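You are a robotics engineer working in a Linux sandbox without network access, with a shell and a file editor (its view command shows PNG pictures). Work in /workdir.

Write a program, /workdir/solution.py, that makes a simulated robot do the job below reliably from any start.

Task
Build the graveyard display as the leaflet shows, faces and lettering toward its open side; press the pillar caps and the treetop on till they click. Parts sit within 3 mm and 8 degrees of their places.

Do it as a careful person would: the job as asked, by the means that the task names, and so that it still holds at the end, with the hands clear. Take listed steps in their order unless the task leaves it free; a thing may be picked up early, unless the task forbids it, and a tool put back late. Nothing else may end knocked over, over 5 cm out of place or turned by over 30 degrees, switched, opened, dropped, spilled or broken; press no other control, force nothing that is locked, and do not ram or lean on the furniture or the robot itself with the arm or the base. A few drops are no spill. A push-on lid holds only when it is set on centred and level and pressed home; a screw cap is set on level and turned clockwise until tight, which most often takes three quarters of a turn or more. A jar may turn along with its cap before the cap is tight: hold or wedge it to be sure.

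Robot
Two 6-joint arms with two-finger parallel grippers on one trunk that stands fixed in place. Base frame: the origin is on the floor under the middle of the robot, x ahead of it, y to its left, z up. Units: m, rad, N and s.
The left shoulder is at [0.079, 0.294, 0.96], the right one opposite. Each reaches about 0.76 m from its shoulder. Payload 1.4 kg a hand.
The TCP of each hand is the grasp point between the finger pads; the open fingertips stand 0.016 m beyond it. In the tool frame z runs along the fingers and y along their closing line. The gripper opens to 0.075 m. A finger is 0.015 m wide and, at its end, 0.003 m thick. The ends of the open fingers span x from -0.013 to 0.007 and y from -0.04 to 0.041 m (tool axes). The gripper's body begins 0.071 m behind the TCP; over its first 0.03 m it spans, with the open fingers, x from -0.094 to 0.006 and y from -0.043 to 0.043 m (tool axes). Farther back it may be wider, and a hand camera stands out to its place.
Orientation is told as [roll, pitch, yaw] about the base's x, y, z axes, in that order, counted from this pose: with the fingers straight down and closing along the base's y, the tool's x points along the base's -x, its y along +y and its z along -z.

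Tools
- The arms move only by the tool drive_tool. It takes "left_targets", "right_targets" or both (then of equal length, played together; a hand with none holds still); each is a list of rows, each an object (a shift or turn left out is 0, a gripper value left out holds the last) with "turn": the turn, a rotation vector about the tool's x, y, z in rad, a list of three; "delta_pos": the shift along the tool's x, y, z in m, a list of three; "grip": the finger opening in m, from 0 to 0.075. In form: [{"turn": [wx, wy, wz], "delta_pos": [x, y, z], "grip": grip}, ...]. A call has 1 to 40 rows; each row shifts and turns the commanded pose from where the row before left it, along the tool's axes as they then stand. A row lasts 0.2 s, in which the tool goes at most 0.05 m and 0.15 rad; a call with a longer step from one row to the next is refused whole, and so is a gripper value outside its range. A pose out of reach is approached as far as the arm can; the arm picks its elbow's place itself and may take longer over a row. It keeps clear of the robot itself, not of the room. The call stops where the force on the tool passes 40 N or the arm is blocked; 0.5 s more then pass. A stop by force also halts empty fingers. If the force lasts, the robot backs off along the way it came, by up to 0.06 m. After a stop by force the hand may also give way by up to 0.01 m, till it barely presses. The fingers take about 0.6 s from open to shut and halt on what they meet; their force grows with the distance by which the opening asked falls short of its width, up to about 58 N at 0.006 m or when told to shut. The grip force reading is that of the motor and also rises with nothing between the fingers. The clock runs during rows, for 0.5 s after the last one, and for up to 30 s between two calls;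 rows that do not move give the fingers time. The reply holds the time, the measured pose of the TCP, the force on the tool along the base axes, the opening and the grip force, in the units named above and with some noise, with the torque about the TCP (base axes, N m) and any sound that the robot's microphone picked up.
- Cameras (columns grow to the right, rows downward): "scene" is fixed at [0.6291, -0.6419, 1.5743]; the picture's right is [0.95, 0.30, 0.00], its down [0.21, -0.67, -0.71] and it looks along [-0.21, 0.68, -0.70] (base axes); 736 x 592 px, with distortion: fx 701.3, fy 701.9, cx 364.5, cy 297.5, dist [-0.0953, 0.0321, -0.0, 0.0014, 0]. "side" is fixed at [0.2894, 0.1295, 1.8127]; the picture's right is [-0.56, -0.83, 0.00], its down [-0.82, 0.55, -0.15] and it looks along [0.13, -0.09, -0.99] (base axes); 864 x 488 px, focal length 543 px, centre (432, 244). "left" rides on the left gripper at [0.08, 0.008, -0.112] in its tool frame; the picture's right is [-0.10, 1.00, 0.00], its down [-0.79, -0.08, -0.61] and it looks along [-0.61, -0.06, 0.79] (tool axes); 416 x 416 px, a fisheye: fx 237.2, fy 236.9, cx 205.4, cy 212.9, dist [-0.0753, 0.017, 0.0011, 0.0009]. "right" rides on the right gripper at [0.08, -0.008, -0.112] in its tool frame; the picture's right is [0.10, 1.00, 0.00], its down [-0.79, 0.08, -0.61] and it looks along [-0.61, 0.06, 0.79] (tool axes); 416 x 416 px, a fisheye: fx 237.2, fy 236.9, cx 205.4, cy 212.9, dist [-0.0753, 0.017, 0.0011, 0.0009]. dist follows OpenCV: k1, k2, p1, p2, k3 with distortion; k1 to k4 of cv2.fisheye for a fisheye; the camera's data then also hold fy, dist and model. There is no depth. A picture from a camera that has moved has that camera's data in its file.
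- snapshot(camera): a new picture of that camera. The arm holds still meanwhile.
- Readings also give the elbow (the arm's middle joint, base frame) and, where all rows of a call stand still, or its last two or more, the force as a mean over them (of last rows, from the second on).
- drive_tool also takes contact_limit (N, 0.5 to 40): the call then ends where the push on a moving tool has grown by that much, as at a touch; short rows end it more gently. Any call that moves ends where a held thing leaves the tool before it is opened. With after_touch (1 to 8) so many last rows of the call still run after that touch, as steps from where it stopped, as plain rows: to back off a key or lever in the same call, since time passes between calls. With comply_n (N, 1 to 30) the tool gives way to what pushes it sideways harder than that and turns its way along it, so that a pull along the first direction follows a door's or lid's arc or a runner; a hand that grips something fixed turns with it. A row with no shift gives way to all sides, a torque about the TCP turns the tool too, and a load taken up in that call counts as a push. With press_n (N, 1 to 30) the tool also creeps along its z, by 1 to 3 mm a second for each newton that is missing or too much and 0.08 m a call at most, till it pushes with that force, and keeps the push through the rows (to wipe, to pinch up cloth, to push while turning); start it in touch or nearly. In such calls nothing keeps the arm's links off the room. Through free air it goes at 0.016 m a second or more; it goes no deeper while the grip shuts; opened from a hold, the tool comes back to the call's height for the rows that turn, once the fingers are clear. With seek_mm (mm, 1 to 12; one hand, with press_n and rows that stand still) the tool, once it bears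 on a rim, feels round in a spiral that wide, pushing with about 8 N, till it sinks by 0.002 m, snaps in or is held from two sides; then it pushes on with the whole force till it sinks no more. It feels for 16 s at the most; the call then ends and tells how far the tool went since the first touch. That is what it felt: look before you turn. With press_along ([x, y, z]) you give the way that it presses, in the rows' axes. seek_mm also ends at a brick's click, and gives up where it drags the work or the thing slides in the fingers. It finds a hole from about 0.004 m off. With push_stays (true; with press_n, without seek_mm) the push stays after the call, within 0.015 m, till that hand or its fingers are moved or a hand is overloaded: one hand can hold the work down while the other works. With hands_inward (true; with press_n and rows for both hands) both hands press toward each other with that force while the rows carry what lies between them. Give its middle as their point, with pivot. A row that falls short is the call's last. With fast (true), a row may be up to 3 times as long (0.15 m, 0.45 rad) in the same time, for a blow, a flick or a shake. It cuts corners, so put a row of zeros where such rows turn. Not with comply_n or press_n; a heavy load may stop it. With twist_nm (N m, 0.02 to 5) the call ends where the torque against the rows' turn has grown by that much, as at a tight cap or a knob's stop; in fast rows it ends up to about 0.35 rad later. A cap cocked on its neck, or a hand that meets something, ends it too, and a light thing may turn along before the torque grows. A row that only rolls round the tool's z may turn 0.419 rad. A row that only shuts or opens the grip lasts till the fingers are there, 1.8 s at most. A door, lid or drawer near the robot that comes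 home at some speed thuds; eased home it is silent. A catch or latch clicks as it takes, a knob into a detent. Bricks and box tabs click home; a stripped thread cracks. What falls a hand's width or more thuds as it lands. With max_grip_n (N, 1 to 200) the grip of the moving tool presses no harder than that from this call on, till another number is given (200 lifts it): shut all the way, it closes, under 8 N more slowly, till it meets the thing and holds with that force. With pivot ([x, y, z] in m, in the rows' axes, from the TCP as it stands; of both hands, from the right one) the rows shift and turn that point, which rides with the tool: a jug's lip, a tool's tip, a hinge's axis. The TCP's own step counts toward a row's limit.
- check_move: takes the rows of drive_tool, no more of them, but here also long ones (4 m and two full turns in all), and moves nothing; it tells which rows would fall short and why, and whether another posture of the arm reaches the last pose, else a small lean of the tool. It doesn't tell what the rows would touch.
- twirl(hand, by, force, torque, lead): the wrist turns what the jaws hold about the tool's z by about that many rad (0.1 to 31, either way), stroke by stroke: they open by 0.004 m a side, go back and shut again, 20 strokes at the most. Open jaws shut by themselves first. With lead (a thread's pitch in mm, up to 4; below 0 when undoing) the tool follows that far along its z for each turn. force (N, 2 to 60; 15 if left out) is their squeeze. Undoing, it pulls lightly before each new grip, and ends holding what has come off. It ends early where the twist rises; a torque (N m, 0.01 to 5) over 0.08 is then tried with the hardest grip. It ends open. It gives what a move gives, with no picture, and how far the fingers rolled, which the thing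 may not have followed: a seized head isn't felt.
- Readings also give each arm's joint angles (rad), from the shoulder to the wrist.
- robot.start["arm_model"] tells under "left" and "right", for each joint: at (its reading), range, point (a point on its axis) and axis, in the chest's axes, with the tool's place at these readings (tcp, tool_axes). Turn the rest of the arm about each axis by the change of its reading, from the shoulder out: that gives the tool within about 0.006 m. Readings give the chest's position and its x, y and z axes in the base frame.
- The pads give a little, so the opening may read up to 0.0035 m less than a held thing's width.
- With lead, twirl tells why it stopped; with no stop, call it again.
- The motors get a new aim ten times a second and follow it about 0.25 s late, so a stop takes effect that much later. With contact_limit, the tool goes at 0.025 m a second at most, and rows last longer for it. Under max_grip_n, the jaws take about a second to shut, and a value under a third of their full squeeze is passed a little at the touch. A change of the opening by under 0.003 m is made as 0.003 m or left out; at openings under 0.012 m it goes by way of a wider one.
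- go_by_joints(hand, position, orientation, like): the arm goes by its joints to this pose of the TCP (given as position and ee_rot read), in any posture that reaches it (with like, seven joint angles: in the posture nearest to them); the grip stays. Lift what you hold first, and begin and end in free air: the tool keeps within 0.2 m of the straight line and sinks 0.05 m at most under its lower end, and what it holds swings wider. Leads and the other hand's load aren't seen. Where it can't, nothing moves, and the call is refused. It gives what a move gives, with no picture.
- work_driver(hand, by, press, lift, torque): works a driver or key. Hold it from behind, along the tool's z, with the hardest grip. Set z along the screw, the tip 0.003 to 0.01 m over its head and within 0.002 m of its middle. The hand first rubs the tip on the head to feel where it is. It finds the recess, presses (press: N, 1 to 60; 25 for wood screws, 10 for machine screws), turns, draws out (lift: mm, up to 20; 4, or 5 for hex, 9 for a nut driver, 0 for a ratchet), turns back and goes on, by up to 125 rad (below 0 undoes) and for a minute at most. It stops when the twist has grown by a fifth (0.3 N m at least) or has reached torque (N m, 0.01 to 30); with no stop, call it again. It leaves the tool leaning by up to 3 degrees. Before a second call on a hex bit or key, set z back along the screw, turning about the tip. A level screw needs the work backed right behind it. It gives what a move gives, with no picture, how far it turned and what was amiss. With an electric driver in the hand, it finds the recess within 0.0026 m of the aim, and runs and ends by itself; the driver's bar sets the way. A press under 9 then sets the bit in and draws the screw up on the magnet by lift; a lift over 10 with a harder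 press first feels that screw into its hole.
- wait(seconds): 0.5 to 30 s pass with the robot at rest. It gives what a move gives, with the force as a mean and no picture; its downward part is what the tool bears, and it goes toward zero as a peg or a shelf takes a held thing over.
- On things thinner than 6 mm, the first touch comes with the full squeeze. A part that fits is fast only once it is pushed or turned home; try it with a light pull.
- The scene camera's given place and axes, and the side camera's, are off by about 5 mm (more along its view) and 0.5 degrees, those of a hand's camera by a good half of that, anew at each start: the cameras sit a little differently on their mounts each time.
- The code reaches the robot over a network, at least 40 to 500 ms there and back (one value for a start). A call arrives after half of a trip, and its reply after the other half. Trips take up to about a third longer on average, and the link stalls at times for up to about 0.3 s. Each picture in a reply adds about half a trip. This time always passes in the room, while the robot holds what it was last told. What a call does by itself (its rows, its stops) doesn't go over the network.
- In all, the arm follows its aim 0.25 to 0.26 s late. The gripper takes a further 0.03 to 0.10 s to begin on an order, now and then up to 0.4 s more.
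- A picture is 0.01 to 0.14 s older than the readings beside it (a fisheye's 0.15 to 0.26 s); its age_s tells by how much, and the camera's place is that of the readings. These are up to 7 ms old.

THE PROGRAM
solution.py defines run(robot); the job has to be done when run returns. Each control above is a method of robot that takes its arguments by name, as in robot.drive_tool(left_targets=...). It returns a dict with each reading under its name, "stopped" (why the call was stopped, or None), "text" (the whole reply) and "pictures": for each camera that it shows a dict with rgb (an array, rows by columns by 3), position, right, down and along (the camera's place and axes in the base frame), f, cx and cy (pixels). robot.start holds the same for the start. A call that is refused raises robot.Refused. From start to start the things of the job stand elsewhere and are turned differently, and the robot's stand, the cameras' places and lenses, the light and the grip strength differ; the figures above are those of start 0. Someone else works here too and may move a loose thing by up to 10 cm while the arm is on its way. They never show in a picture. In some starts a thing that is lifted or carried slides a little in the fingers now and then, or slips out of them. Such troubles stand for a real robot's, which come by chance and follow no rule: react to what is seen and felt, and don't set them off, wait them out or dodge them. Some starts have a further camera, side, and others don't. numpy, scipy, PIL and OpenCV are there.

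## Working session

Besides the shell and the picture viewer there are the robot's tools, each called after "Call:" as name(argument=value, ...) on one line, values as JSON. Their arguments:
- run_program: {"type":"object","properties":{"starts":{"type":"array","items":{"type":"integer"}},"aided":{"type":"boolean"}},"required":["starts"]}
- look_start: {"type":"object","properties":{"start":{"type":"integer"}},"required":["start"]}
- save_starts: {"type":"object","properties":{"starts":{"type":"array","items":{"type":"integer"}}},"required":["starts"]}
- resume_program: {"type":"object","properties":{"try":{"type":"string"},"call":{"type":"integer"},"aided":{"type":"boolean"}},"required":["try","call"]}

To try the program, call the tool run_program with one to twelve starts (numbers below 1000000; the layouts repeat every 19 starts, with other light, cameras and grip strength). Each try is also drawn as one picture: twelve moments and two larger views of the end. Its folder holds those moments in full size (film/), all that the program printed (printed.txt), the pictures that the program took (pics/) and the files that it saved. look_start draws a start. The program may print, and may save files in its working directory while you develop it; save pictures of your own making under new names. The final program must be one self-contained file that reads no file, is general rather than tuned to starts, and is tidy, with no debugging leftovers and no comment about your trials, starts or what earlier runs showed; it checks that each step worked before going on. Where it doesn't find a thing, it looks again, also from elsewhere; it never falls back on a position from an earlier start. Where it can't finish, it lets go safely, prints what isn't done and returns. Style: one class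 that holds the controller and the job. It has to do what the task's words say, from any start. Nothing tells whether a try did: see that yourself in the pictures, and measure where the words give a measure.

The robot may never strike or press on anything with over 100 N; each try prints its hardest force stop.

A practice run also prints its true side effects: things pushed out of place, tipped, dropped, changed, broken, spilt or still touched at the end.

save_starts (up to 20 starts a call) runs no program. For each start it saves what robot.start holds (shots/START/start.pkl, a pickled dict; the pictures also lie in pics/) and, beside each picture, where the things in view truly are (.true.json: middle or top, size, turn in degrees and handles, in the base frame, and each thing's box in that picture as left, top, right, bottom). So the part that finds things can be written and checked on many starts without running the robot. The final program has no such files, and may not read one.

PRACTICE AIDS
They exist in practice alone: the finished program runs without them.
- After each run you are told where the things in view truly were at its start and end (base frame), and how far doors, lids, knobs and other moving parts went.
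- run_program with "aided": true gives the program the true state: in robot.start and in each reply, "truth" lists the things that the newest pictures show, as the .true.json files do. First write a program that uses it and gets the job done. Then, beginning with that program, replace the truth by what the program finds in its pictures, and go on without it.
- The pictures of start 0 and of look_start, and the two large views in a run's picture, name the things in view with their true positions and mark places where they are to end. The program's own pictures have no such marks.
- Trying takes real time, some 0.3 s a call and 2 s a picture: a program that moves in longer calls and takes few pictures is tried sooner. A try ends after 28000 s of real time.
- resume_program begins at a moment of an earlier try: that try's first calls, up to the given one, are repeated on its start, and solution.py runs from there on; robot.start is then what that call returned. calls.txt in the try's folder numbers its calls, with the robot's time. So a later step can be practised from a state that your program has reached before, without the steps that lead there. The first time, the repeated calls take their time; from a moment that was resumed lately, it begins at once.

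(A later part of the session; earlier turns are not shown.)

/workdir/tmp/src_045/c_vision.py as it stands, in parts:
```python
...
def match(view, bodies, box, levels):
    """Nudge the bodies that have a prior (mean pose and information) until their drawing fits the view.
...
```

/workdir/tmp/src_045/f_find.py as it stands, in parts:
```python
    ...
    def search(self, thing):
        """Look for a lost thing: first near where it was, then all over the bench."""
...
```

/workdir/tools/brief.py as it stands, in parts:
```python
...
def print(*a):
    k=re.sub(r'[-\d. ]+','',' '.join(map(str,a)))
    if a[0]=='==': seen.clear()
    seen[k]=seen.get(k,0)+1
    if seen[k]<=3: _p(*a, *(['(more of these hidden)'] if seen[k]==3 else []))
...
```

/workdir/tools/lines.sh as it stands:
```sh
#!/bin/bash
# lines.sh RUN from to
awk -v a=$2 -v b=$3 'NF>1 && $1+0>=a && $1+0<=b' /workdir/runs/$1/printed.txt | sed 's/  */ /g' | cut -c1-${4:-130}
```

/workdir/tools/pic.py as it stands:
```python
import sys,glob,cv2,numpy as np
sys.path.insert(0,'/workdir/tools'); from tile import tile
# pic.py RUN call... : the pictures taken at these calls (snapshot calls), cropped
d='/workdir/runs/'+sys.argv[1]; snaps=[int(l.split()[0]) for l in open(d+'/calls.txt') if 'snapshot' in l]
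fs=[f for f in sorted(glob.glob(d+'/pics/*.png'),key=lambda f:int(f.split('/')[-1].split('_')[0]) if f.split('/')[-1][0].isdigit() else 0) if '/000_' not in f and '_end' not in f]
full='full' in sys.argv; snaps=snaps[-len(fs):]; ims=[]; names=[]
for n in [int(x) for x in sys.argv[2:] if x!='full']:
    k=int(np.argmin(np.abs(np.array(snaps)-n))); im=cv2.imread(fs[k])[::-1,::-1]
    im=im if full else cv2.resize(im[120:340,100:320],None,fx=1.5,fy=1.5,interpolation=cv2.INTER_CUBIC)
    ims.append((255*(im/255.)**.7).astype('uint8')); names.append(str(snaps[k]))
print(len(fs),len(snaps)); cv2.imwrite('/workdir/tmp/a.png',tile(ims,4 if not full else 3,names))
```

View /workdir/tmp/a.png

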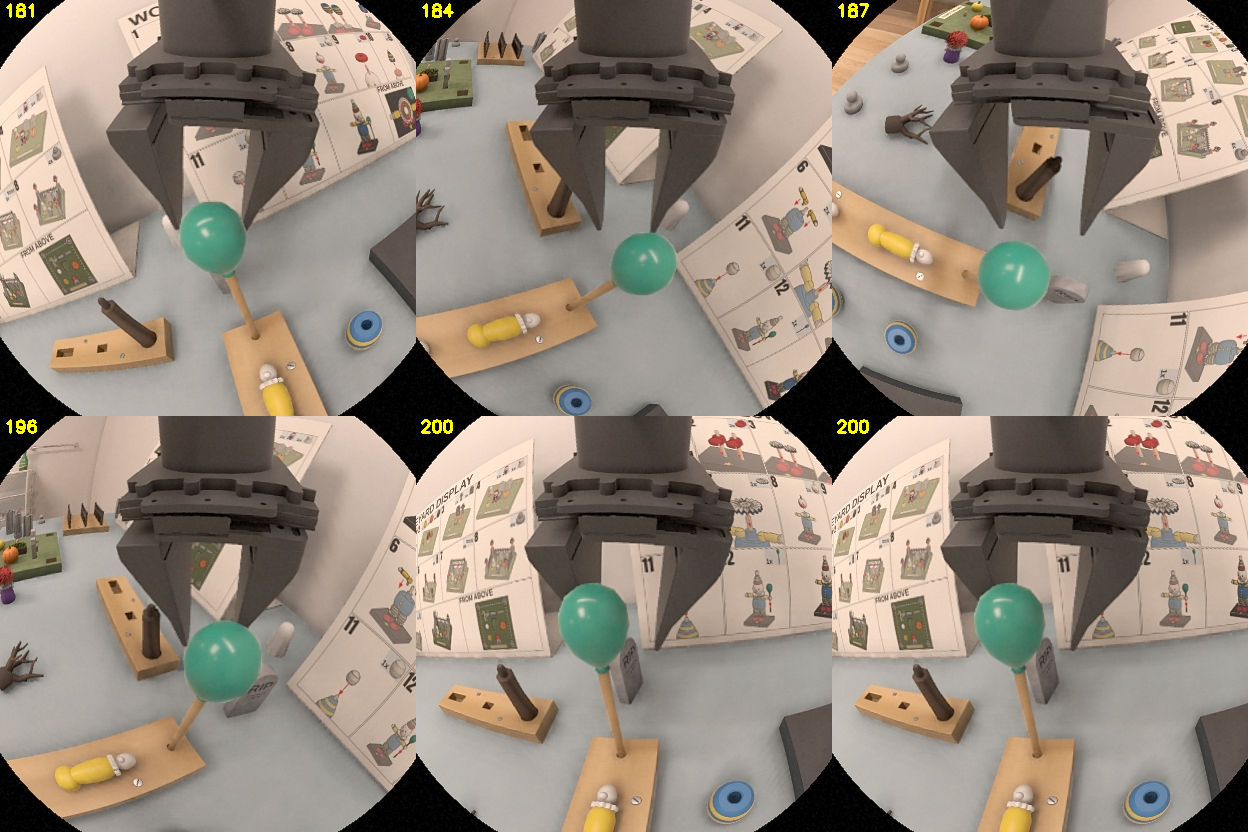

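```bash
cd /workdir && tools/lines.sh 045_start101 232 325 120 | grep -v "hover\|plinth" | head -50; python tools/pic.py 045_start101 211 213 217 220 225 227 230 250 272 297 300 304
```

```text
233 try [1.3 -0.5 -2.1] aside [0.0 0.0] F 3.3
240 try [-0.1 -0.9 -0.8] aside [0.0 -0.2] F 4.8
244 try [-0.4 0.7 -1.0] aside [0.0 0.2] F 4.5
248 try [0.9 -0.5 -0.9] aside [0.5 -0.5] F 4.7
252 headstone q0.21 s2.6 b1.00 held [18.5 6.1 55.8]
255 try [-1.7 -0.2 -0.8] aside [0.0 -0.8] F 4.8
259 try [-0.3 -0.5 -0.8] aside [0.0 -0.8] F 5.4
263 try [-0.2 -0.4 -1.1] aside [0.2 -1.2] F 3.4
267 try [1.4 -1.4 -0.6] aside [0.2 -1.5] F 4.0
271 try [0.3 -2.1 -1.0] aside [0.0 -1.8] F 6.0
275 headstone q0.20 s4.0 b1.00 held [19.3 5.9 55.6]
278 try [1.0 0.6 -0.9] aside [0.0 -0.2] F 5.7
282 try [0.2 -0.5 -0.4] aside [0.0 -0.5] F 5.6
286 try [0.0 -1.0 -0.7] aside [-0.8 -1.0] F 4.8
290 try [1.0 0.9 -0.6] aside [0.2 1.2] F 4.9
294 try [-0.8 -1.7 -0.5] aside [0.5 -2.0] F 4.7
295 TROUBLE the headstone does not go in
296 PLAN t657 cpu58 aside headstone [494.3 130.5] left cost 1.3 to [494.3 311.9] tilts 25 25 w10 z49 lean False
298 headstone q0.12 s4.0 b1.00 held [20.0 5.3 55.2]
302 headstone q0.05 s1.9 b0.48 
302 PLAN t671 cpu59 headstone [493.8 310.6] left cost 1.1 to headstone tilts 20 20 w10 z42 lean False
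304 headstone q0.04 s0.4 b0.57 
306 landed [-1.0 -0.8 -0.5 0.1 0.2 0.2] [-1.1 0.0 0.8]
307 grip 9.4 of 10.0, 50.4 N
309 headstone q0.16 s1.6 b1.00 held [11.3 0.0 43.4]
311 headstone q0.15 s1.6 b1.00 held [11.3 -0.2 43.3]
314 headstone q0.13 s1.7 b1.00 held [11.3 -0.3 43.1]
317 try [-0.4 -0.4 -8.4] aside [0.0 0.0] F 0.5
319 headstone q0.12 s2.5 b1.00 held [11.5 -0.3 43.0]
319 down [-0.6 -0.8 0.4] aside [0.0 0.0] F 5.29
322 headstone q0.09 s1.3 b0.59 
322 PLACED headstone [0.1 -0.0 0.1 -0.3 0.9 0.3] True
322 PLAN t706 cpu61 doll [458.2 7.0] left cost 0.7 to doll tilts 0 0 w22 z16 lean False
324 doll q0.57 s0.8 b0.40 
196 196
```

View /workdir/tmp/a.png

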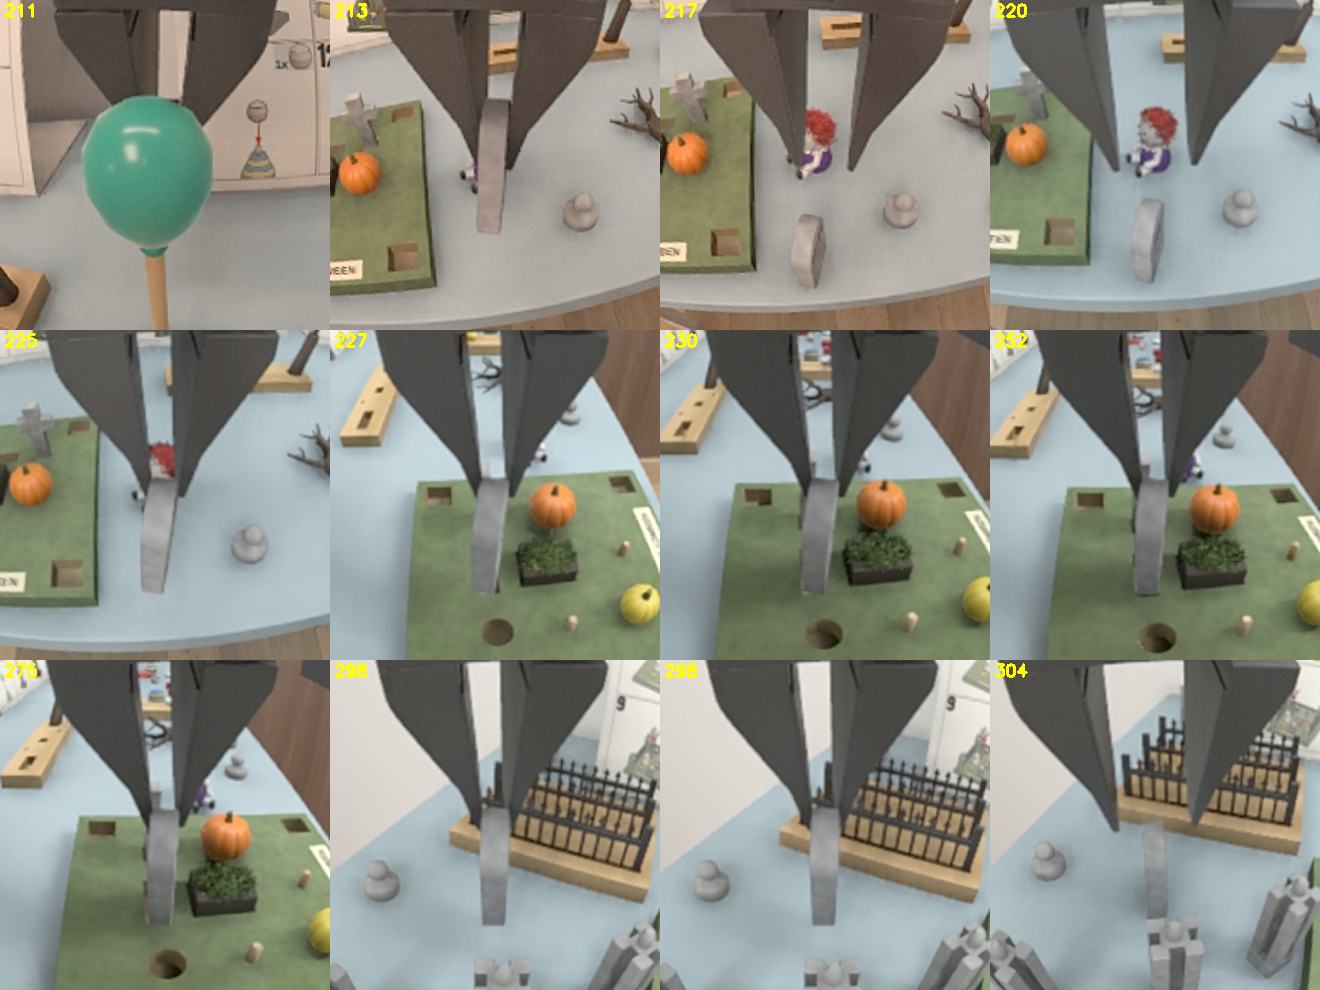

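```bash
cd /workdir && cat > tools/stats.py <<'E'
import sys,re,glob,numpy as np,collections as C
F=C.defaultdict(list); I=C.defaultdict(list)
for p in sys.argv[1:]:
  for d in sorted(glob.glob(f'/workdir/runs/{p}*')):
    n=0; plan=None
    for l in open(d+'/printed.txt'):
        m=re.match(r'(\d+)\s+([a-z ]+?) q([\d.]+) s([\d.]+) b([-\d.]+)(.*)',l)
        if m and 'opinion' not in l: F[m[2]+(' held' if 'held' in m[6] else '')].append([float(m[i]) for i in (3,4,5)])
        w=l.split()
        if len(w)<2: continue
        if w[1]=='PLAN': plan=l; n=0
        if w[1]=='try': n+=1
        if plan and n and (w[1]=='PLACED' or w[1]=='TROUBLE'):
            k=re.search(r'to ([a-z0-9 ]+?) tilts (\d+) (\d+)',plan)
            if k: I[k[1].split()[-1] if 'pump' not in k[1] else k[1]].append((n,w[1],d[-12:].replace('_start','/'),w[0],k[3]))
            n=0
for k,v in sorted(F.items()):
    v=np.array(v); print('%-22s n%4d'%(k,len(v)),'q',np.percentile(v[:,0],[50,90,98]).round(2),'s',np.percentile(v[:,1],[50,90,98]).round(1),'b',np.percentile(v[:,2],[2,10,25,50]).round(2))
for k,v in I.items():
    print(k,len(v),'tries',sorted(C.Counter(x[0] for x in v).items()),[x for x in v if x[0]>4])
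print([(x[0],x[4]) for x in I['treetop']])
E
python tools/stats.py 044 045
```

```text
cap                    n 171 q [0.06 0.08 0.11] s [0.7 1.6 2.1] b [0.23 0.57 0.76 0.84]
cap held               n 238 q [0.14 0.26 0.34] s [0.8 1.9 2.7] b [1. 1. 1. 1.]
cross                  n  77 q [0.12 0.35 0.52] s [1.7 3.3 5.6] b [0.07 0.25 0.33 0.47]
cross held             n  88 q [0.12 0.22 0.45] s [1.2 2.1 3.3] b [1. 1. 1. 1.]
doll                   n  43 q [0.5  0.64 0.7 ] s [0.8 1.6 3. ] b [-0.19  0.11  0.22  0.37]
doll held              n  77 q [0.56 0.71 0.76] s [0.4 0.9 1.5] b [1. 1. 1. 1.]
fence                  n 103 q [0.28 0.45 0.58] s [1.5 3.5 4.2] b [0.11 0.3  0.39 0.48]
fence held             n 216 q [0.33 0.47 0.7 ] s [1.4 2.8 5.5] b [1. 1. 1. 1.]
ghost                  n 168 q [0.07 0.2  0.69] s [1.  3.1 5. ] b [0.01 0.55 0.74 0.86]
ghost held             n  95 q [0.24 0.41 0.51] s [1.3 2.  2.3] b [1. 1. 1. 1.]
headstone              n 104 q [0.09 0.17 0.5 ] s [0.9 2.8 4.5] b [0.   0.34 0.52 0.63]
headstone held         n 102 q [0.14 0.27 0.44] s [1.7 3.6 5.8] b [1. 1. 1. 1.]
mound                  n  51 q [0.18 0.23 0.34] s [0.8 1.6 2. ] b [0.34 0.44 0.52 0.61]
mound held             n  86 q [0.18 0.25 0.31] s [0.9 1.8 2.4] b [1. 1. 1. 1.]
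orange pumpkin         n  42 q [0.35 0.43 0.5 ] s [0.9 1.7 2.1] b [0.76 0.77 0.8  0.83]
orange pumpkin held    n  78 q [0.46 0.58 0.66] s [0.8 1.2 2.4] b [1. 1. 1. 1.]
pillar                 n 501 q [0.13 0.32 0.51] s [1.  2.  2.7] b [0.1  0.3  0.41 0.54]
pillar held            n 300 q [0.14 0.26 0.35] s [1.  2.  3.2] b [1. 1. 1. 1.]
plinth                 n1817 q [0.18 0.34 0.49] s [1.8 3.3 4.3] b [0.31 0.41 0.46 0.58]
rack                   n 443 q [0.26 0.44 0.62] s [1.4 2.6 4.5] b [0.08 0.13 0.2  0.33]
stand                  n 472 q [0.14 0.3  0.45] s [1.5 2.9 4.9] b [0.22 0.37 0.46 0.58]
treetop                n  92 q [0.21 0.42 0.51] s [1.2 2.5 2.9] b [0.2  0.44 0.59 0.77]
treetop held           n  99 q [0.33 0.55 0.67] s [0.9 1.7 3. ] b [1. 1. 1. 1.]
trunk                  n  66 q [0.17 0.27 0.4 ] s [1.8 3.2 4.1] b [0.08 0.27 0.44 0.56]
trunk held             n  68 q [0.2  0.27 0.35] s [1.4 2.7 3.5] b [1. 1. 1. 1.]
yellow pumpkin         n  42 q [0.22 0.3  0.4 ] s [0.8 1.8 2.1] b [0.59 0.74 0.77 0.8 ]
yellow pumpkin held    n  78 q [0.35 0.54 0.7 ] s [0.8 1.3 2. ] b [1. 1. 1. 1.]
yellow pumpkin 18 tries [(1, 16), (3, 2)] []
orange pumpkin 18 tries [(1, 18)] []
mound 18 tries [(1, 15), (2, 2), (4, 1)] []
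cross 18 tries [(1, 15), (2, 2), (14, 1)] [(14, 'PLACED', '/044/10', '239', '30')]
headstone 20 tries [(1, 15), (2, 2), (5, 1), (14, 1), (15, 1)] [(5, 'PLACED', 's/044/0', '192', '30'), (14, 'TROUBLE', '045/101', '295', '13'), (15, 'TROUBLE', '045/108', '229', '20')]
doll 18 tries [(1, 15), (2, 1), (3, 1), (6, 1)] [(6, 'PLACED', '/044/10', '310', '50')]
ghost 18 tries [(1, 16), (2, 1), (8, 1)] [(8, 'PLACED', '/044/16', '285', '30')]
trunk 17 tries [(1, 15), (2, 1), (5, 1)] [(5, 'PLACED', 's/044/4', '323', '50')]
pillar 69 tries [(1, 55), (2, 10), (3, 3), (14, 1)] [(14, 'TROUBLE', '/044/12', '378', '40')]
fence 51 tries [(1, 48), (2, 3)] []
cap 68 tries [(1, 67), (2, 1)] []
treetop 16 tries [(1, 14), (2, 1), (15, 1)] [(15, 'TROUBLE', '045/100', '715', '34')]
1 2 tries [(6, 1), (7, 1)] [(6, 'TROUBLE', 's/044/3', '696', '10'), (7, 'TROUBLE', 's/044/3', '739', '26')]
[(1, '73'), (1, '73'), (1, '51'), (1, '73'), (1, '48'), (1, '51'), (2, '34'), (15, '34'), (1, '48'), (1, '48'), (1, '51'), (1, '70'), (1, '48'), (1, '73'), (1, '51'), (1, '34')]
```

```bash
cd /workdir && cat src/c_vision2.py; grep -n "def model_spread" -A28 src/c_vision.py src/d_arms.py
```

```text
# ---------------------------------------------------------------- telling things by their paint and outline

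HUE_SPREADS = (np.hypot(0.018, 0.23 * np.linalg.norm(PAINT_TONES[:, 1:], axis=1))
               + 0.09 * np.maximum(-PAINT_TONES[:, 0] - 0.7, 0))
MARKS = np.array([paint in ("text", "groove", "ink", "writing", "iron", "bark") for paint in PAINTS], np.float32)
PLAIN = np.array([paint in ("table", "wood", "label") for paint in PAINTS], np.float32)


def tones_of(image):
    logs = np.log(blurred(image, 0.9) + 4)
    return np.stack([np.log(blurred(image @ LUMA, 0.6) + 4), logs[..., 0] - logs[..., 1], logs[..., 2] - logs[..., 1]], -1)


def table_tone(image, usable):
    """The tone of the table's top: the bluest of the large bright patches in a view of it."""
    tones = tones_of(image)[usable]
    tones = tones[tones[:, 0] > np.percentile(tones[:, 0], 35)]
    tone = tones[np.argsort(tones[:, 2] - tones[:, 1])[int(0.93 * len(tones))]]
    for _ in range(5):
        tone = np.median(tones[np.linalg.norm(tones[:, 1:] - tone[1:], axis=1) < 0.04], 0)
    return tone


def paint_colours(table):
    """The colours of all paints in a camera that gives the table this tone."""
    tones = PAINT_TONES + table
    colours = np.exp(np.c_[tones[:, 1], np.zeros(len(tones)), tones[:, 2]])
    return colours * (np.exp(tones[:, 0]) / (colours @ LUMA))[:, None] - 4


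def traits_of(image, table):
    """For each pixel: its tone less that of the table nearby, how much it looks like part of a thin dark mark,
    and how far an edge may have smeared its hue."""
    tones = tones_of(image) - table
    light = np.ascontiguousarray(tones[..., 0])
    dip = np.clip((cv2.morphologyEx(light, cv2.MORPH_BLACKHAT, np.ones((9, 9))) - 0.1) / 0.25, 0, 1)
    edge = blurred(cv2.morphologyEx(light, cv2.MORPH_GRADIENT, np.ones((3, 3))), 1.0)
    bare = ((np.hypot(tones[..., 1], tones[..., 2]) < 0.03) & (edge < 0.15) & (light > -1)).astype(np.float32)
    tones[..., 0] -= smoothed(light * bare, 14) / (smoothed(bare, 14) + 0.02)
    return np.dstack([tones, dip, 0.2 * np.maximum(edge - 0.08, 0)]).reshape(-1, 5).astype(np.float16)


def likeness(traits, paints, rise=1.0):
    """How well pixels agree with paints on faces that look upward by rise: from 0 to 1."""
    traits = traits.astype(np.float32)
    off = traits[..., :3] - PAINT_TONES[paints]
    light = off[..., 0] - 0.27 * (rise - 1)
    distance = ((light * np.where(light > 0, 4.5, 2.4 + 4 * PLAIN[paints])) ** 2
                + (off[..., 1] ** 2 + off[..., 2] ** 2) / (HUE_SPREADS[paints] ** 2 + traits[..., 4] ** 2))
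    alike = 1 / (1 + (distance / 6) ** 2)
    return alike + traits[..., 3] * (MARKS[paints] * (1 - alike) - PLAIN[paints] * alike)


def expect(view, bodies, afresh=True):
    """Note in a view how near the bodies are at each pixel, and how well they or the table account for it."""
    if afresh:
        view.explained = np.maximum(view.bare, np.float32(0.75))
        view.nearness = np.where(view.usable, np.float32(0), np.float32(1e3)).ravel()
    nearness, faces = (layer.ravel() for layer in draw(view.lens, bodies, (0, 0, view.lens.width, view.lens.height), False))
    pixels = np.flatnonzero(nearness > view.nearness)
    paints = np.concatenate([body.shape.paints for body in bodies])[faces[pixels] - 1]
    rises = np.concatenate([body.shape.normals @ (view.pose @ body.place)[2, :3] for body in bodies])[faces[pixels] - 1]
    known = np.flatnonzero((paints > 0) & (paints < CLUTTER))
    fitting = np.where(paints >= CLUTTER, np.float32(0.75), np.float32(0))
    fitting[known] = likeness(view.traits[pixels[known]], paints[known], rises[known])
    view.explained[pixels] = np.maximum(fitting, view.bare[pixels])
    view.nearness[pixels] = nearness[pixels]


def glimpse(view, points):
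    """The pixel numbers of points (x, y and z tables in the camera's frame), their distances, and which are in sight."""
    columns, rows = project(view.lens, *points)
    distances = np.sqrt(points[0] ** 2 + points[1] ** 2 + points[2] ** 2)
    inside = (columns > 0) & (columns < view.lens.width - 1) & (rows > 0) & (rows < view.lens.height - 1)
    pixels = np.where(inside, (rows + 0.5).astype(np.int32) * view.lens.width + (columns + 0.5).astype(np.int32), 0)
    return pixels, distances, inside & ((distances - 5 * MM) * view.nearness[pixels] < 1)


def support(views, dots, places):
    """For each pose of a shape: how many pixels it accounts for better than the known scene does, less those
    that it accounts for worse; how many it covers; and how many of these have its paint."""
    if len(places) * len(dots.paints) > 2e5:
        return np.hstack([support(views, dots, half) for half in np.array_split(places, 2)])
    totals = np.zeros((3, len(places)))
    rises = places[:, 2, :3].astype(np.float32) @ (dots.normals / np.linalg.norm(dots.normals, axis=0))
    for view in views:
        seen = np.moveaxis((inverse(view.pose) @ places)[:, :3], 1, 0).astype(np.float32)
        points = seen[..., :3] @ dots.points + seen[..., 3:]
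        facing = -np.sum(points * (seen[..., :3] @ dots.normals), 0)
        owners, numbers = np.nonzero(facing > 0)
        pixels, distances, clear = glimpse(view, points[:, owners, numbers])
        owners, numbers, pixels = owners[clear], numbers[clear], pixels[clear]
        areas = facing[owners, numbers] * view.lens.fx ** 2 / distances[clear] ** 3
        alike = likeness(view.traits[pixels], dots.paints[numbers], rises[owners, numbers])
        alike = np.where(dots.paints[numbers] >= CLUTTER, 0.75 * (1 - view.bare[pixels]), alike)
        explained = view.explained[pixels]
        for total, share in zip(totals, (alike - explained - 0.3 * (1 - alike) * (1 - explained), 1, alike)):
            total += np.bincount(owners, areas * share, len(places))
    return totals


def climb(views, dots, places, spread, chance, tries=14, rounds=8):
    """Move each pose to where the views support it best, by shrinking random steps about the shape's middle.

    The first steps are random mixtures of the rows of spread."""
    for scale in np.geomspace(1, 0.15, rounds):
        steps = scale * chance.normal(size=(len(places), tries, len(spread))) @ spread
        steps[:, 0] = 0
        turns = Rotation.from_rotvec(steps[..., 3:].reshape(-1, 3)).as_matrix().reshape(len(places), tries, 3, 3)
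        trials = np.repeat(places[:, None], tries, 1)
        trials[..., :3, :3] = turns @ trials[..., :3, :3]
        trials[..., :3, 3] += steps[..., :3] + (places[:, None, :3, :3] - trials[..., :3, :3]) @ dots.middle
        gains = support(views, dots, trials.reshape(-1, 4, 4))[0].reshape(len(places), tries)
        places = trials[np.arange(len(places)), gains.argmax(1)]
    return places


def sliding(shift, spin):
    """Steps on a level floor, of so many mm and degrees."""
    return tumbling(shift, spin)[[0, 1, 5]]


def tumbling(shift, spin):
    """Steps in all directions, of so many mm and degrees."""
    return np.diag(np.repeat([shift, spin], 3) * UNITS)


def best_of(views, dots, places, count):
    """The poses that the views support best."""
    return places[np.argsort(-support(views, dots, places)[0])[:count]]


def best_turned(views, kind, place, chance):
    """The best supported of the poses that a part can take on the same spot by turning on its floor."""
    views = sorted(views, key=lambda view: -support([view], kind.dots, place[None])[1, 0])[:7]
    spins = np.arange(0, 360 / (kind.turns if lean_of(place) < 10 * DEG else 1), 30) * DEG
    places = np.array([turned_about(place, apply(place, kind.shape.middle), Z * spin) for spin in spins])
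    places = best_of(views, kind.dots, climb(views, kind.dots, places, sliding(3, 10), chance, 12, 5), 3)
    return best_of(views, kind.dots, climb(views, kind.dots, places, sliding(1.5, 7), chance, 20), 1)[0]


GROUND_RISE = 5 * MM
LOW_VIEW = 45 * MM
GROUND_COLUMNS = len(np.arange(-0.122, 0.56, 0.003))
HEIGHT_CELLS = 200
SIGHT_STEPS = np.array([20, 30, 42, 56, 75, 100, 130, 170, 220]) * MM
SIDES = np.array([rot_z(yaw * DEG) @ rot_y(-40 * DEG) @ X for yaw in range(0, 360, 45)])
JITTERS = np.array([pose((x, y, 0)) for x, y in product((-1.8 * MM, 0, 1.8 * MM), repeat=2)])


def height_cells(points):
    cells = np.clip(((points[..., :2] + (0, 0.7)) / 0.007).astype(int), 0, HEIGHT_CELLS - 1)
    return cells[..., 0], cells[..., 1]


FACE_SPINS = np.array([pose(rotation=rot_z(spin)) for spin in np.arange(0, 360, 5) * DEG])


def face_evidence(view, kind, places):
    """For each pose of a thing: how much the view speaks for the marks of its face being where that pose has them."""
    evidence = np.zeros(len(places))
    seen = np.moveaxis((inverse(view.pose) @ places)[:, :3], 1, 0)
    for marks, plain, normal, contrast in kind.face:
        points = seen[..., :3] @ (np.r_[marks, plain].T * MM) + seen[..., 3:]
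        pixels, distances, clear = glimpse(view, points)
        light = view.traits[pixels, 0].astype(float)
        darker = np.median(light[:, len(marks):], 1) - light[:, :len(marks)].mean(1)
        facing = -np.sum(points[..., 0] * (seen[..., :3] @ normal), 0) / distances[:, 0]
        weight = clear.all(1) * np.clip(2 * facing - 0.4, 0, 1) * np.minimum(0.22 / distances[:, 0], 1) ** 2
        evidence += weight * np.clip(darker / contrast - 0.5, -0.5, 1) / len(kind.face)
    return evidence


src/c_vision.py:262:def model_spread(thing, place):
src/c_vision.py-263-    """Covariance of the error that a thing's imperfect model leaves in its fitted pose."""
src/c_vision.py-264-    middle = apply(place, thing.shape.middle)
src/c_vision.py-265-    rough, radius = thing.kind.rough, thing.shape.radius
src/c_vision.py-266-    spread = np.diag([(0.8 * rough) ** 2] * 3 + [(2 * rough / radius) ** 2] * 3)
src/c_vision.py-267-    spread[:3, :3] += np.outer(middle, middle) * (3 * rough / radius) ** 2
src/c_vision.py-268-    if thing.kind.turns == ROUND:
src/c_vision.py-269-        spread[3:, 3:] += np.outer(place[:3, 2], place[:3, 2]) * 100
src/c_vision.py-270-    if thing.kind.name == "fence":
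src/c_vision.py-271-        near_post = min(apply(place, [(-0.06, 0, 0.022), (0.06, 0, 0.022)]), key=norm)
src/c_vision.py-272-        edge_on = np.exp(-(place[:3, 1] @ middle / norm(middle) / 0.3) ** 2)
src/c_vision.py-273-        swing = lever(middle - near_post)[:, 3:] @ place[:3, 1] * 0.3 * edge_on
src/c_vision.py-274-        spread += np.outer(swing, swing)
src/c_vision.py-275-    back = lever(place[:3, 3] - middle)
src/c_vision.py-276-    return back @ spread @ back.T
src/c_vision.py-277-
src/c_vision.py-278-
src/c_vision.py-279-def sighting(origin, frame, place, information, pull=np.zeros(6)):
src/c_vision.py-280-    """Evidence on a frame's pose as seen from origin, taken at a pose near the true one."""
src/c_vision.py-281-    return Record(origin=origin, frame=frame, place=place, information=information, pull=pull)
src/c_vision.py-282-
src/c_vision.py-283-
```

```bash
cd /workdir && f(){ echo "== $1"; tools/lines.sh $1 $2 $3 110 | grep -v "hover" | head -${4:-32} | paste - - | column -t -s $'\t' | cut -c1-200; }; f 045_start108 148 232 34; f 045_start100 636 735 44; python tools/pic.py 045_start108 150 155 157 160 182 205 && cp tmp/a.png tmp/b.png && python tools/pic.py 045_start100 638 643 645 648 670 692 717 && python -c "
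import cv2,numpy as np
cv2.imwrite('/workdir/tmp/a.png',np.vstack([cv2.imread('/workdir/tmp/b.png'),cv2.imread('/workdir/tmp/a.png')]))"
```

```text
== 045_start108
== 045_start100
301 301
206 206bash: column: command not found
bash: column: command not found
```

View /workdir/tmp/a.png

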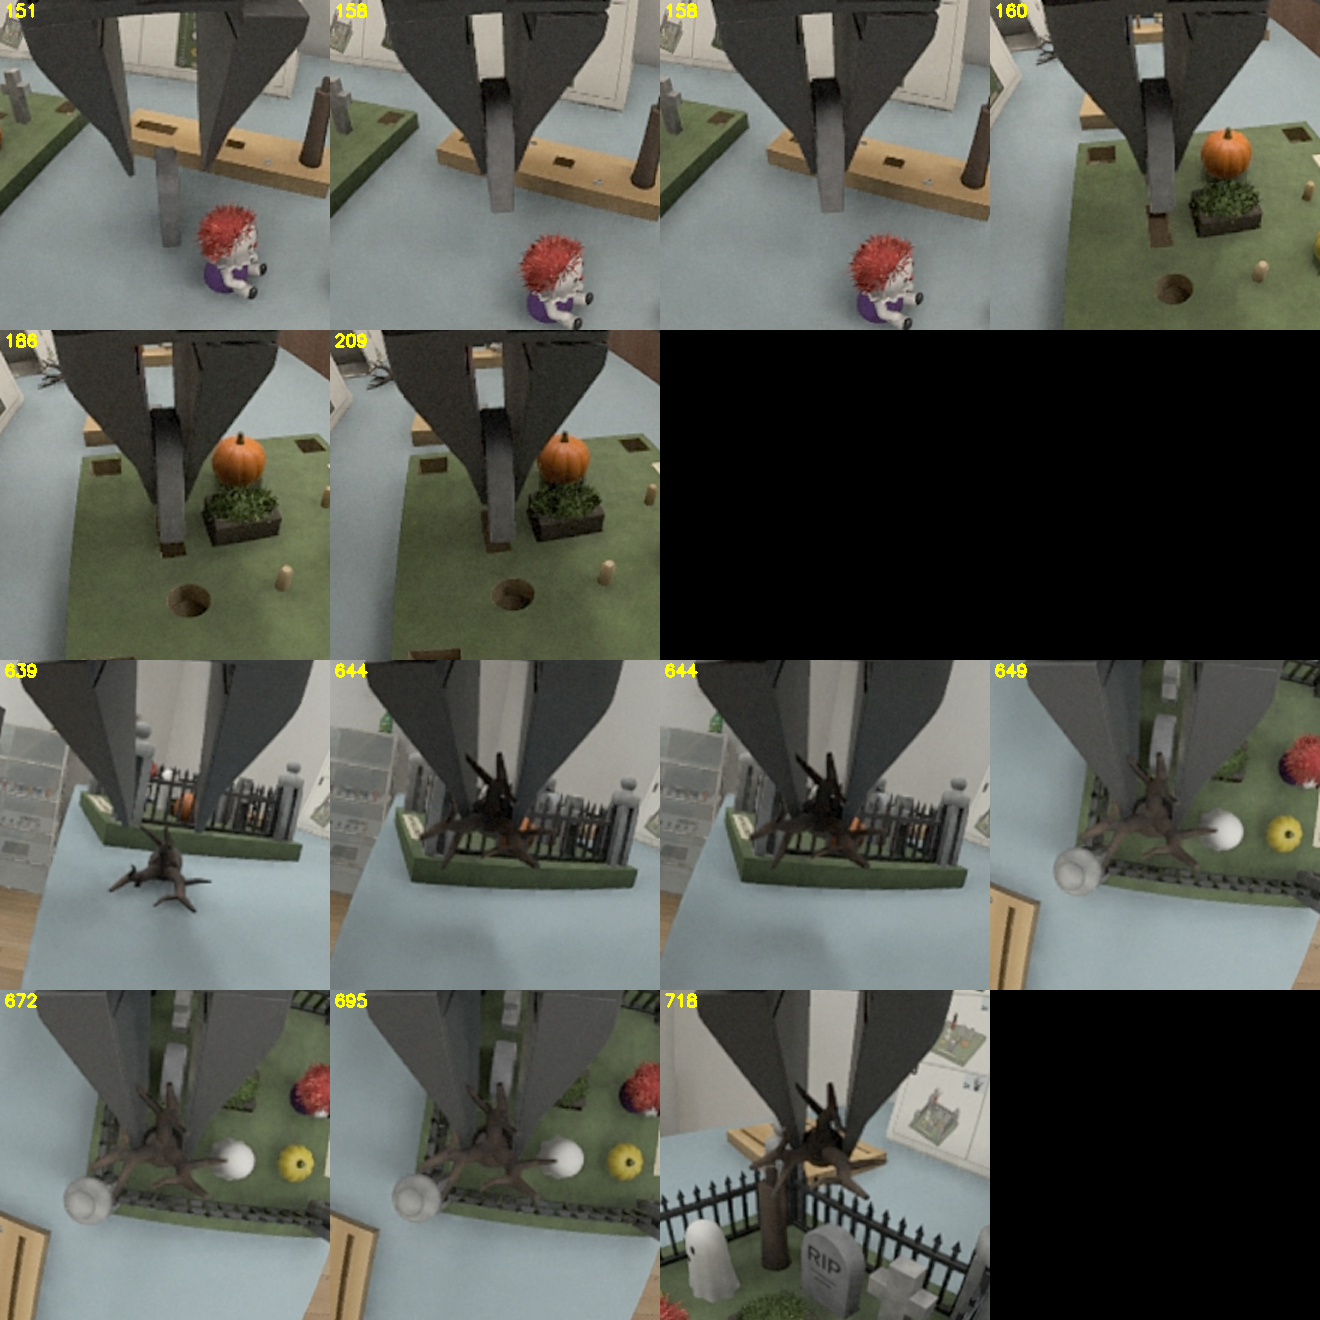

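```bash
cd /workdir && f(){ echo "== $1"; tools/lines.sh $1 $2 $3 110 | grep -v "hover" | head -${4:-32} | paste - - | cut -c1-200; }; f 045_start108 148 260 50; f 045_start100 636 760 64
```

```text
== 045_start108
148 plinth q0.17 s2.6 b0.77 	148 stand q0.12 s0.7 b0.80 
148 headstone q0.12 s0.5 b0.86 	148 signs headstone 0 2.39 -0.68
148 headstone q0.11 s0.1 b0.86 	148 FACED headstone 29.83
148 PLAN t373 cpu36 headstone [373.7 -122.6] left cost 3.7 to headstone tilts 20 20 w10 z28 lean False	151 headstone q0.10 s1.2 b0.47 
153 landed [1.9 -2.8 3.4 -0.9 -0.7 -0.0] [-0.2 -0.2 0.4]	155 landed [-0.4 0.0 0.1 -0.3 -0.3 -0.1] [-0.9 1.6 1.2]
156 grip 9.2 of 10.0, 53.4 N	158 headstone q0.20 s2.4 b1.00 held [7.1 -0.0 29.4]
160 headstone q0.20 s2.8 b1.00 held [6.6 0.1 29.1]	160 plinth q0.14 s1.2 b0.77 
163 headstone q0.17 s3.2 b1.00 held [6.7 0.3 28.9]	163 plinth q0.13 s0.6 b0.76 
166 try [0.3 -0.3 -1.4] aside [0.0 0.0] F 5.0	170 try [0.2 -0.4 -1.6] aside [0.0 0.0] F 5.2
174 try [0.3 0.1 -1.2] aside [0.0 0.8] F 3.8	178 try [0.4 -0.3 -1.3] aside [0.0 -1.0] F 5.8
182 try [0.7 0.8 -1.4] aside [0.0 1.2] F 5.8	186 headstone q0.18 s2.3 b1.00 held [6.9 0.6 28.6]
186 plinth q0.14 s0.6 b0.77 	189 try [1.1 -1.7 0.1] aside [-0.2 -1.0] F 4.7
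193 try [-0.6 -0.4 1.0] aside [-0.8 -0.5] F 5.3	197 try [0.8 -0.2 -0.8] aside [-0.5 1.0] F 3.8
201 try [1.0 -2.2 -0.0] aside [0.0 -1.5] F 4.3	205 try [0.6 -2.5 0.1] aside [-0.5 -1.5] F 4.3
209 headstone q0.20 s3.0 b1.00 held [7.2 0.7 28.5]	209 plinth q0.13 s0.4 b0.76 
212 try [0.8 -1.7 -0.1] aside [-0.2 -1.0] F 5.2	216 try [-1.3 -0.1 0.9] aside [-1.0 0.0] F 6.3
220 try [1.4 1.1 -0.9] aside [-0.2 1.5] F 4.5	224 try [1.2 0.8 -0.9] aside [-0.8 1.5] F 5.3
228 try [-1.3 1.5 1.1] aside [-1.2 1.2] F 4.9	229 TROUBLE the headstone does not go in
230 PLAN t538 cpu43 aside headstone [413.3 65.5] left cost 0.3 to [351.8 198.4] tilts 23 23 w10 z27 lean False	232 headstone q0.25 s2.3 b1.00 held [7.3 0.8 28.5]
236 headstone q0.18 s2.6 b0.74 	236 PLAN t548 cpu43 headstone [351.0 196.1] left cost 0.7 to headstone tilts 10 10 w10 z42 lean False
238 headstone q0.09 s1.1 b0.63 	240 landed [-1.3 -0.1 -0.6 0.1 0.4 -0.1] [0.1 -0.1 0.6]
241 grip 9.2 of 10.0, 52.5 N	243 headstone q0.16 s1.2 b1.00 held [6.0 0.0 51.4]
245 headstone q0.17 s0.7 b1.00 held [5.4 0.1 51.3]	245 plinth q0.13 s0.9 b0.78 
248 headstone q0.13 s0.8 b1.00 held [5.5 0.2 51.3]	248 plinth q0.14 s0.8 b0.75 
251 try [0.1 -0.9 -7.3] aside [0.0 0.0] F 0.4	253 headstone q0.13 s1.7 b1.00 held [5.5 0.2 51.3]
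== 045_start100
636 plinth q0.20 s1.2 b0.44 	636 cap q0.06 s0.7 b0.77 
636 PLACED front right cap [0.1 0.4 0.1 -0.1 0.3 0.0] True	636 PLAN t1308 cpu106 treetop [406.9 -119.5] right cost 6.9 to treetop tilts 51 34 w17 z6 lean False
639 treetop q0.40 s0.8 b0.79 	641 landed [-1.3 0.2 -0.3 0.1 0.2 -0.1] [-1.3 -0.1 0.3]
642 grip 15.6 of 17.0, 55.1 N	644 treetop q0.38 s1.7 b1.00 held [-3.0 0.0 18.2]
646 treetop q0.20 s1.3 b1.00 held [-3.3 -0.1 18.1]	646 plinth q0.21 s2.4 b0.43 
646 trunk none 	649 treetop q0.19 s0.7 b1.00 held [-3.4 -0.2 18.2]
649 plinth q0.20 s2.0 b0.44 	649 trunk none 
652 try [3.0 1.3 -2.2] aside [0.0 0.0] F 0.9	656 try [2.2 1.4 -1.1] aside [0.0 0.0] F 2.7
660 try [2.7 2.0 -0.8] aside [-0.2 0.0] F 3.9	664 try [1.3 1.8 -1.0] aside [0.0 -0.2] F 2.8
668 try [2.4 1.4 -0.9] aside [0.0 -0.5] F 0.8	672 treetop q0.18 s0.7 b1.00 held [-2.7 -0.2 17.2]
672 plinth q0.20 s1.5 b0.44 	672 trunk none 
675 try [2.9 2.6 -0.4] aside [-0.2 -0.2] F 1.7	679 try [1.2 0.3 -1.5] aside [-0.2 -0.8] F 0.8
683 try [2.3 1.3 -0.7] aside [-0.8 -0.5] F 2.1	687 try [2.1 2.4 -0.3] aside [-0.5 0.8] F 3.9
691 try [2.0 1.2 -0.9] aside [0.0 -1.0] F 2.2	695 treetop q0.18 s0.6 b1.00 held [-2.7 -0.2 17.1]
695 plinth q0.20 s1.6 b0.41 	695 trunk none 
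698 try [2.7 2.1 -1.2] aside [0.0 1.0] F 3.3	702 try [2.3 0.8 -1.7] aside [-0.2 -1.0] F 1.0
706 try [1.7 2.4 -0.6] aside [-1.0 0.5] F 1.7	710 try [1.9 2.5 -0.6] aside [-0.5 1.2] F 1.6
714 try [1.8 1.2 -1.1] aside [-0.8 -1.0] F 3.1	715 TROUBLE the treetop does not go in
718 plinth q0.31 s2.1 b0.33 	718 rack q0.39 s1.3 b0.06 
718 opinion orange pumpkin q0.47 s0.9 b0.81 [-0.3 -0.0 nan 0.4 2.3 nan]	718 opinion mound q0.18 s0.9 b0.59 [0.5 0.3 0.1 0.3 -2.2 -0.2]
718 opinion cross q0.15 s0.8 b0.53 [-0.2 nan -0.2 -0.8 -0.1 1.4]	718 opinion headstone q0.15 s1.6 b0.58 [1.0 1.3 -0.4 0.4 -1.9 0.5]
718 opinion doll q0.61 s0.6 b0.41 [nan -0.1 nan 0.4 0.2 -2.6]	718 opinion ghost q0.10 s1.8 b0.63 [nan 0.1 -0.3 -0.6 -0.9 -6.4]
718 opinion trunk q0.13 s5.0 b0.73 [nan 0.3 3.5 6.1 7.7 nan]	718 opinion pillar q0.19 s2.1 b0.31 [nan 1.4 3.0 -0.3 2.2 -6.7]
718 opinion fence q0.35 s1.1 b0.62 [-0.6 0.6 -0.3 1.3 0.0 0.8]	718 opinion fence q0.48 s4.5 b0.66 [3.3 0.2 -1.0 -2.0 -8.5 2.7]
718 opinion fence q0.39 s3.1 b0.58 [1.5 -2.3 nan -0.7 -2.0 -0.0]	718 opinion cap q0.10 s1.2 b0.82 [-0.2 nan 0.6 3.4 0.9 nan]
718 opinion cap q0.16 s1.0 b0.26 [nan -0.5 0.9 -0.4 -1.1 nan]	720 plinth q0.25 s1.3 b0.42 
720 rack q0.16 s1.2 b0.53 	720 stand q0.10 s1.4 b0.35 
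720 opinion yellow pumpkin q0.25 s1.9 b0.82 [0.0 nan 0.5 nan 1.0 nan]	720 opinion orange pumpkin q0.39 s0.4 b0.75 [-0.2 nan -0.1 0.6 0.7 nan]
720 opinion cross q0.20 s2.3 b0.29 [0.0 nan -0.6 -1.8 -0.0 7.9]	720 opinion headstone q0.23 s5.2 b0.58 [1.1 nan -3.7 -8.4 -0.1 7.8]
720 opinion doll q0.51 s0.3 b0.44 [0.1 nan 0.4 -0.2 -0.5 -0.3]	720 opinion ghost q0.10 s0.7 b0.61 [-0.2 nan -0.0 -1.5 0.2 -0.3]
720 opinion trunk q0.55 s3.2 b0.29 [2.2 nan 1.1 0.8 -1.2 nan]	720 opinion pillar q0.20 s2.8 b0.57 [0.3 nan -3.0 nan -0.4 4.4]
720 opinion pillar q0.19 s1.9 b0.61 [0.5 nan -1.9 -2.3 -0.9 0.5]	720 opinion pillar q0.15 s2.8 b0.67 [-0.7 -0.8 -3.5 -1.3 0.8 0.8]
```

```bash
cd /workdir && tools/lines.sh 045_start102 640 668 150 | head -30;  tools/lines.sh 045_start102 170 262 130 | grep -v "plinth\|stand\|rack" | head -50 | paste - - | cut -c1-220; python tools/pic.py 045_start102 657 663 200 205 208 217 226 243 
```

```text
640 grip 21.1 of 22.0, 50.1 N
642 ghost q0.37 s1.9 b1.00 held [3.5 0.0 29.6]
644 ghost q0.31 s1.0 b1.00 held [4.5 0.1 29.8]
644 plinth q0.17 s1.6 b0.62 
646 hover [0.1 -0.3 8.7] aside [0.0 0.0] F 0.36
647 ghost q0.28 s1.0 b1.00 held [4.6 0.0 29.7]
647 plinth q0.19 s0.8 b0.59 
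649 hover [-0.1 -1.2 -0.1] aside [0.0 0.0] F 0.5
650 try [-0.0 -1.0 -5.4] aside [0.0 0.0] F 0.4
652 ghost q0.17 s1.3 b1.00 held [4.7 0.0 29.6]
652 down [-0.7 -0.2 -0.5] aside [0.0 0.0] F 2.75
655 plinth q0.16 s1.1 b0.63 
655 ghost q0.09 s1.0 b0.63 
655 PLACED ghost [0.0 0.1 0.0 -0.7 -0.2 -0.7] True
655 PLAN t1402 cpu117 trunk [813.9 -175.6] right cost 13.0 to trunk tilts 73 70 w14 z54 lean True
657 trunk q0.24 s0.9 b0.25 
659 landed [-0.9 -1.2 0.6 -0.0 -0.3 -0.4] [-5.1 -0.7 1.4]
660 grip 16.8 of 14.0, 8.0 N
661 ! stopped in row 4 (right hand): the held thing left the tool; the commanded pose is now the measured one ['stopped in row 4 (right hand): the hel
661 TROUBLE the trunk has slipped out of the fingers
663 stand q0.09 s1.8 b0.78 
665 stand q0.11 s0.6 b0.57 
667 plinth q0.08 s2.1 b0.88 
667 rack q0.32 s1.4 b0.16 
667 stand q0.10 s2.3 b0.88 
667 FOUND trunk [901.7 -123.9 747.5] up [1.0 0.0 0.0] yaw 107 [1002.4 1134.0 1044.2] 
667 TROUBLE no way to move the trunk
667 TROUBLE no way to move the trunk
170 hover [0.0 0.7 1.1] aside [0.0 0.0] F -0.1	171 try [-0.0 0.5 -6.4] aside [0.0 0.0] F 0.5
173 mound q0.19 s0.5 b1.00 held [8.4 0.0 32.9]	173 down [-0.1 1.0 -0.1] aside [0.0 0.0] F 3.84
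176 mound q0.16 s1.0 b0.52 	176 PLACED mound [-0.0 0.1 -0.0 -0.5 -0.7 0.3] True
176 PLAN t410 cpu40 cross [775.2 -137.2] right cost 5.7 to cross tilts 65 63 w28 z42 lean True	178 cross q0.19 s3.8 b0.08 
180 landed [0.2 0.7 -0.3 -0.1 -0.1 0.3] [-2.9 -1.1 0.3]	181 grip 28.9 of 28.0, 14.0 N
182 pull 5.00 28.90 [15.8 2.8 41.3 1.4 -7.3 -0.1]	185 cross q0.14 s4.0 b1.00 held [35.8 -0.0 28.1]
185 PLAN t430 cpu42 cross [767.1 -141.4] right cost 0.2 DUMP [401.8 7.3 759.0]	187 cross q0.13 s3.1 b1.00 held [39.4 5.0 17.7]
191 cross q0.08 s3.5 b0.49 	191 PLAN t444 cpu43 cross [380.8 44.5] right cost 7.5 to [396.5 18.6] tilts 45 40 w12 z53 lean False
194 cross q0.25 s1.2 b0.26 	196 landed [0.5 -0.5 -0.2 -0.2 0.2 -0.1] [-0.8 -1.2 0.2]
197 grip 10.9 of 12.0, 50.2 N	199 cross q0.39 s3.0 b1.00 held [-34.5 0.0 54.3]
202 cross q0.33 s2.0 b1.00 held [-35.1 -0.6 54.4]	206 cross q0.31 s6.2 b0.37 
206 PLAN t479 cpu44 cross [370.6 44.4] right cost 2.1 to cross tilts 20 20 w28 z42 lean False	209 cross q0.36 s2.5 b0.25 
211 landed [-0.3 -0.7 0.5 -0.1 -0.2 0.1] [0.8 -0.7 0.8]	212 grip 16.8 of 28.0, 49.9 N
214 TROUBLE the fingers did not get the cross	215 PLAN t501 cpu45 cross [371.3 44.0] right cost 2.1 to cross tilts 19 20 w28 z42 lean False
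217 cross q0.44 s3.0 b0.29 	219 landed [0.6 -1.5 0.1 -0.2 0.1 -0.0] [-0.4 -1.0 0.8]
220 grip 0.0 of 28.0, 37.7 N	222 TROUBLE the fingers did not get the cross
224 PLAN t515 cpu45 cross [368.6 43.2] right cost 1.7 to cross tilts 8 20 w28 z42 lean False	227 cross q0.21 s1.7 b0.05 
229 landed [-0.2 -1.1 1.1 -0.1 -0.1 -0.1] [-0.8 -0.2 -0.2]	230 grip 0.0 of 28.0, 34.3 N
232 TROUBLE the fingers did not get the cross	233 PLAN t535 cpu45 cross [370.4 44.3] right cost 2.1 to cross tilts 11 20 w28 z42 lean False
235 cross q0.34 s5.1 b0.47 	237 landed [1.1 -0.8 0.6 -0.1 -0.0 -0.2] [-1.7 -1.3 -0.5]
238 grip 21.8 of 28.0, 50.6 N	240 TROUBLE the fingers did not get the cross
241 PLAN t549 cpu47 cross [374.5 54.8] left cost 3.6 to [396.6 18.3] tilts 7 0 w28 z42 lean False	244 cross q0.35 s2.2 b0.80 
246 landed [1.2 0.9 -0.0 -0.1 -0.0 0.2] [-0.8 0.8 -0.7]	247 grip 4.3 of 28.0, 50.1 N
249 TROUBLE the fingers did not get the cross	250 PLAN t575 cpu49 cross [371.8 51.4] left cost 4.0 to [396.6 18.4] tilts 23 10 w28 z42 lean False
252 cross q0.48 s1.7 b0.61 	254 landed [1.2 -0.6 0.3 -0.0 -0.2 0.0] [-0.4 1.3 0.1]
150 150
```

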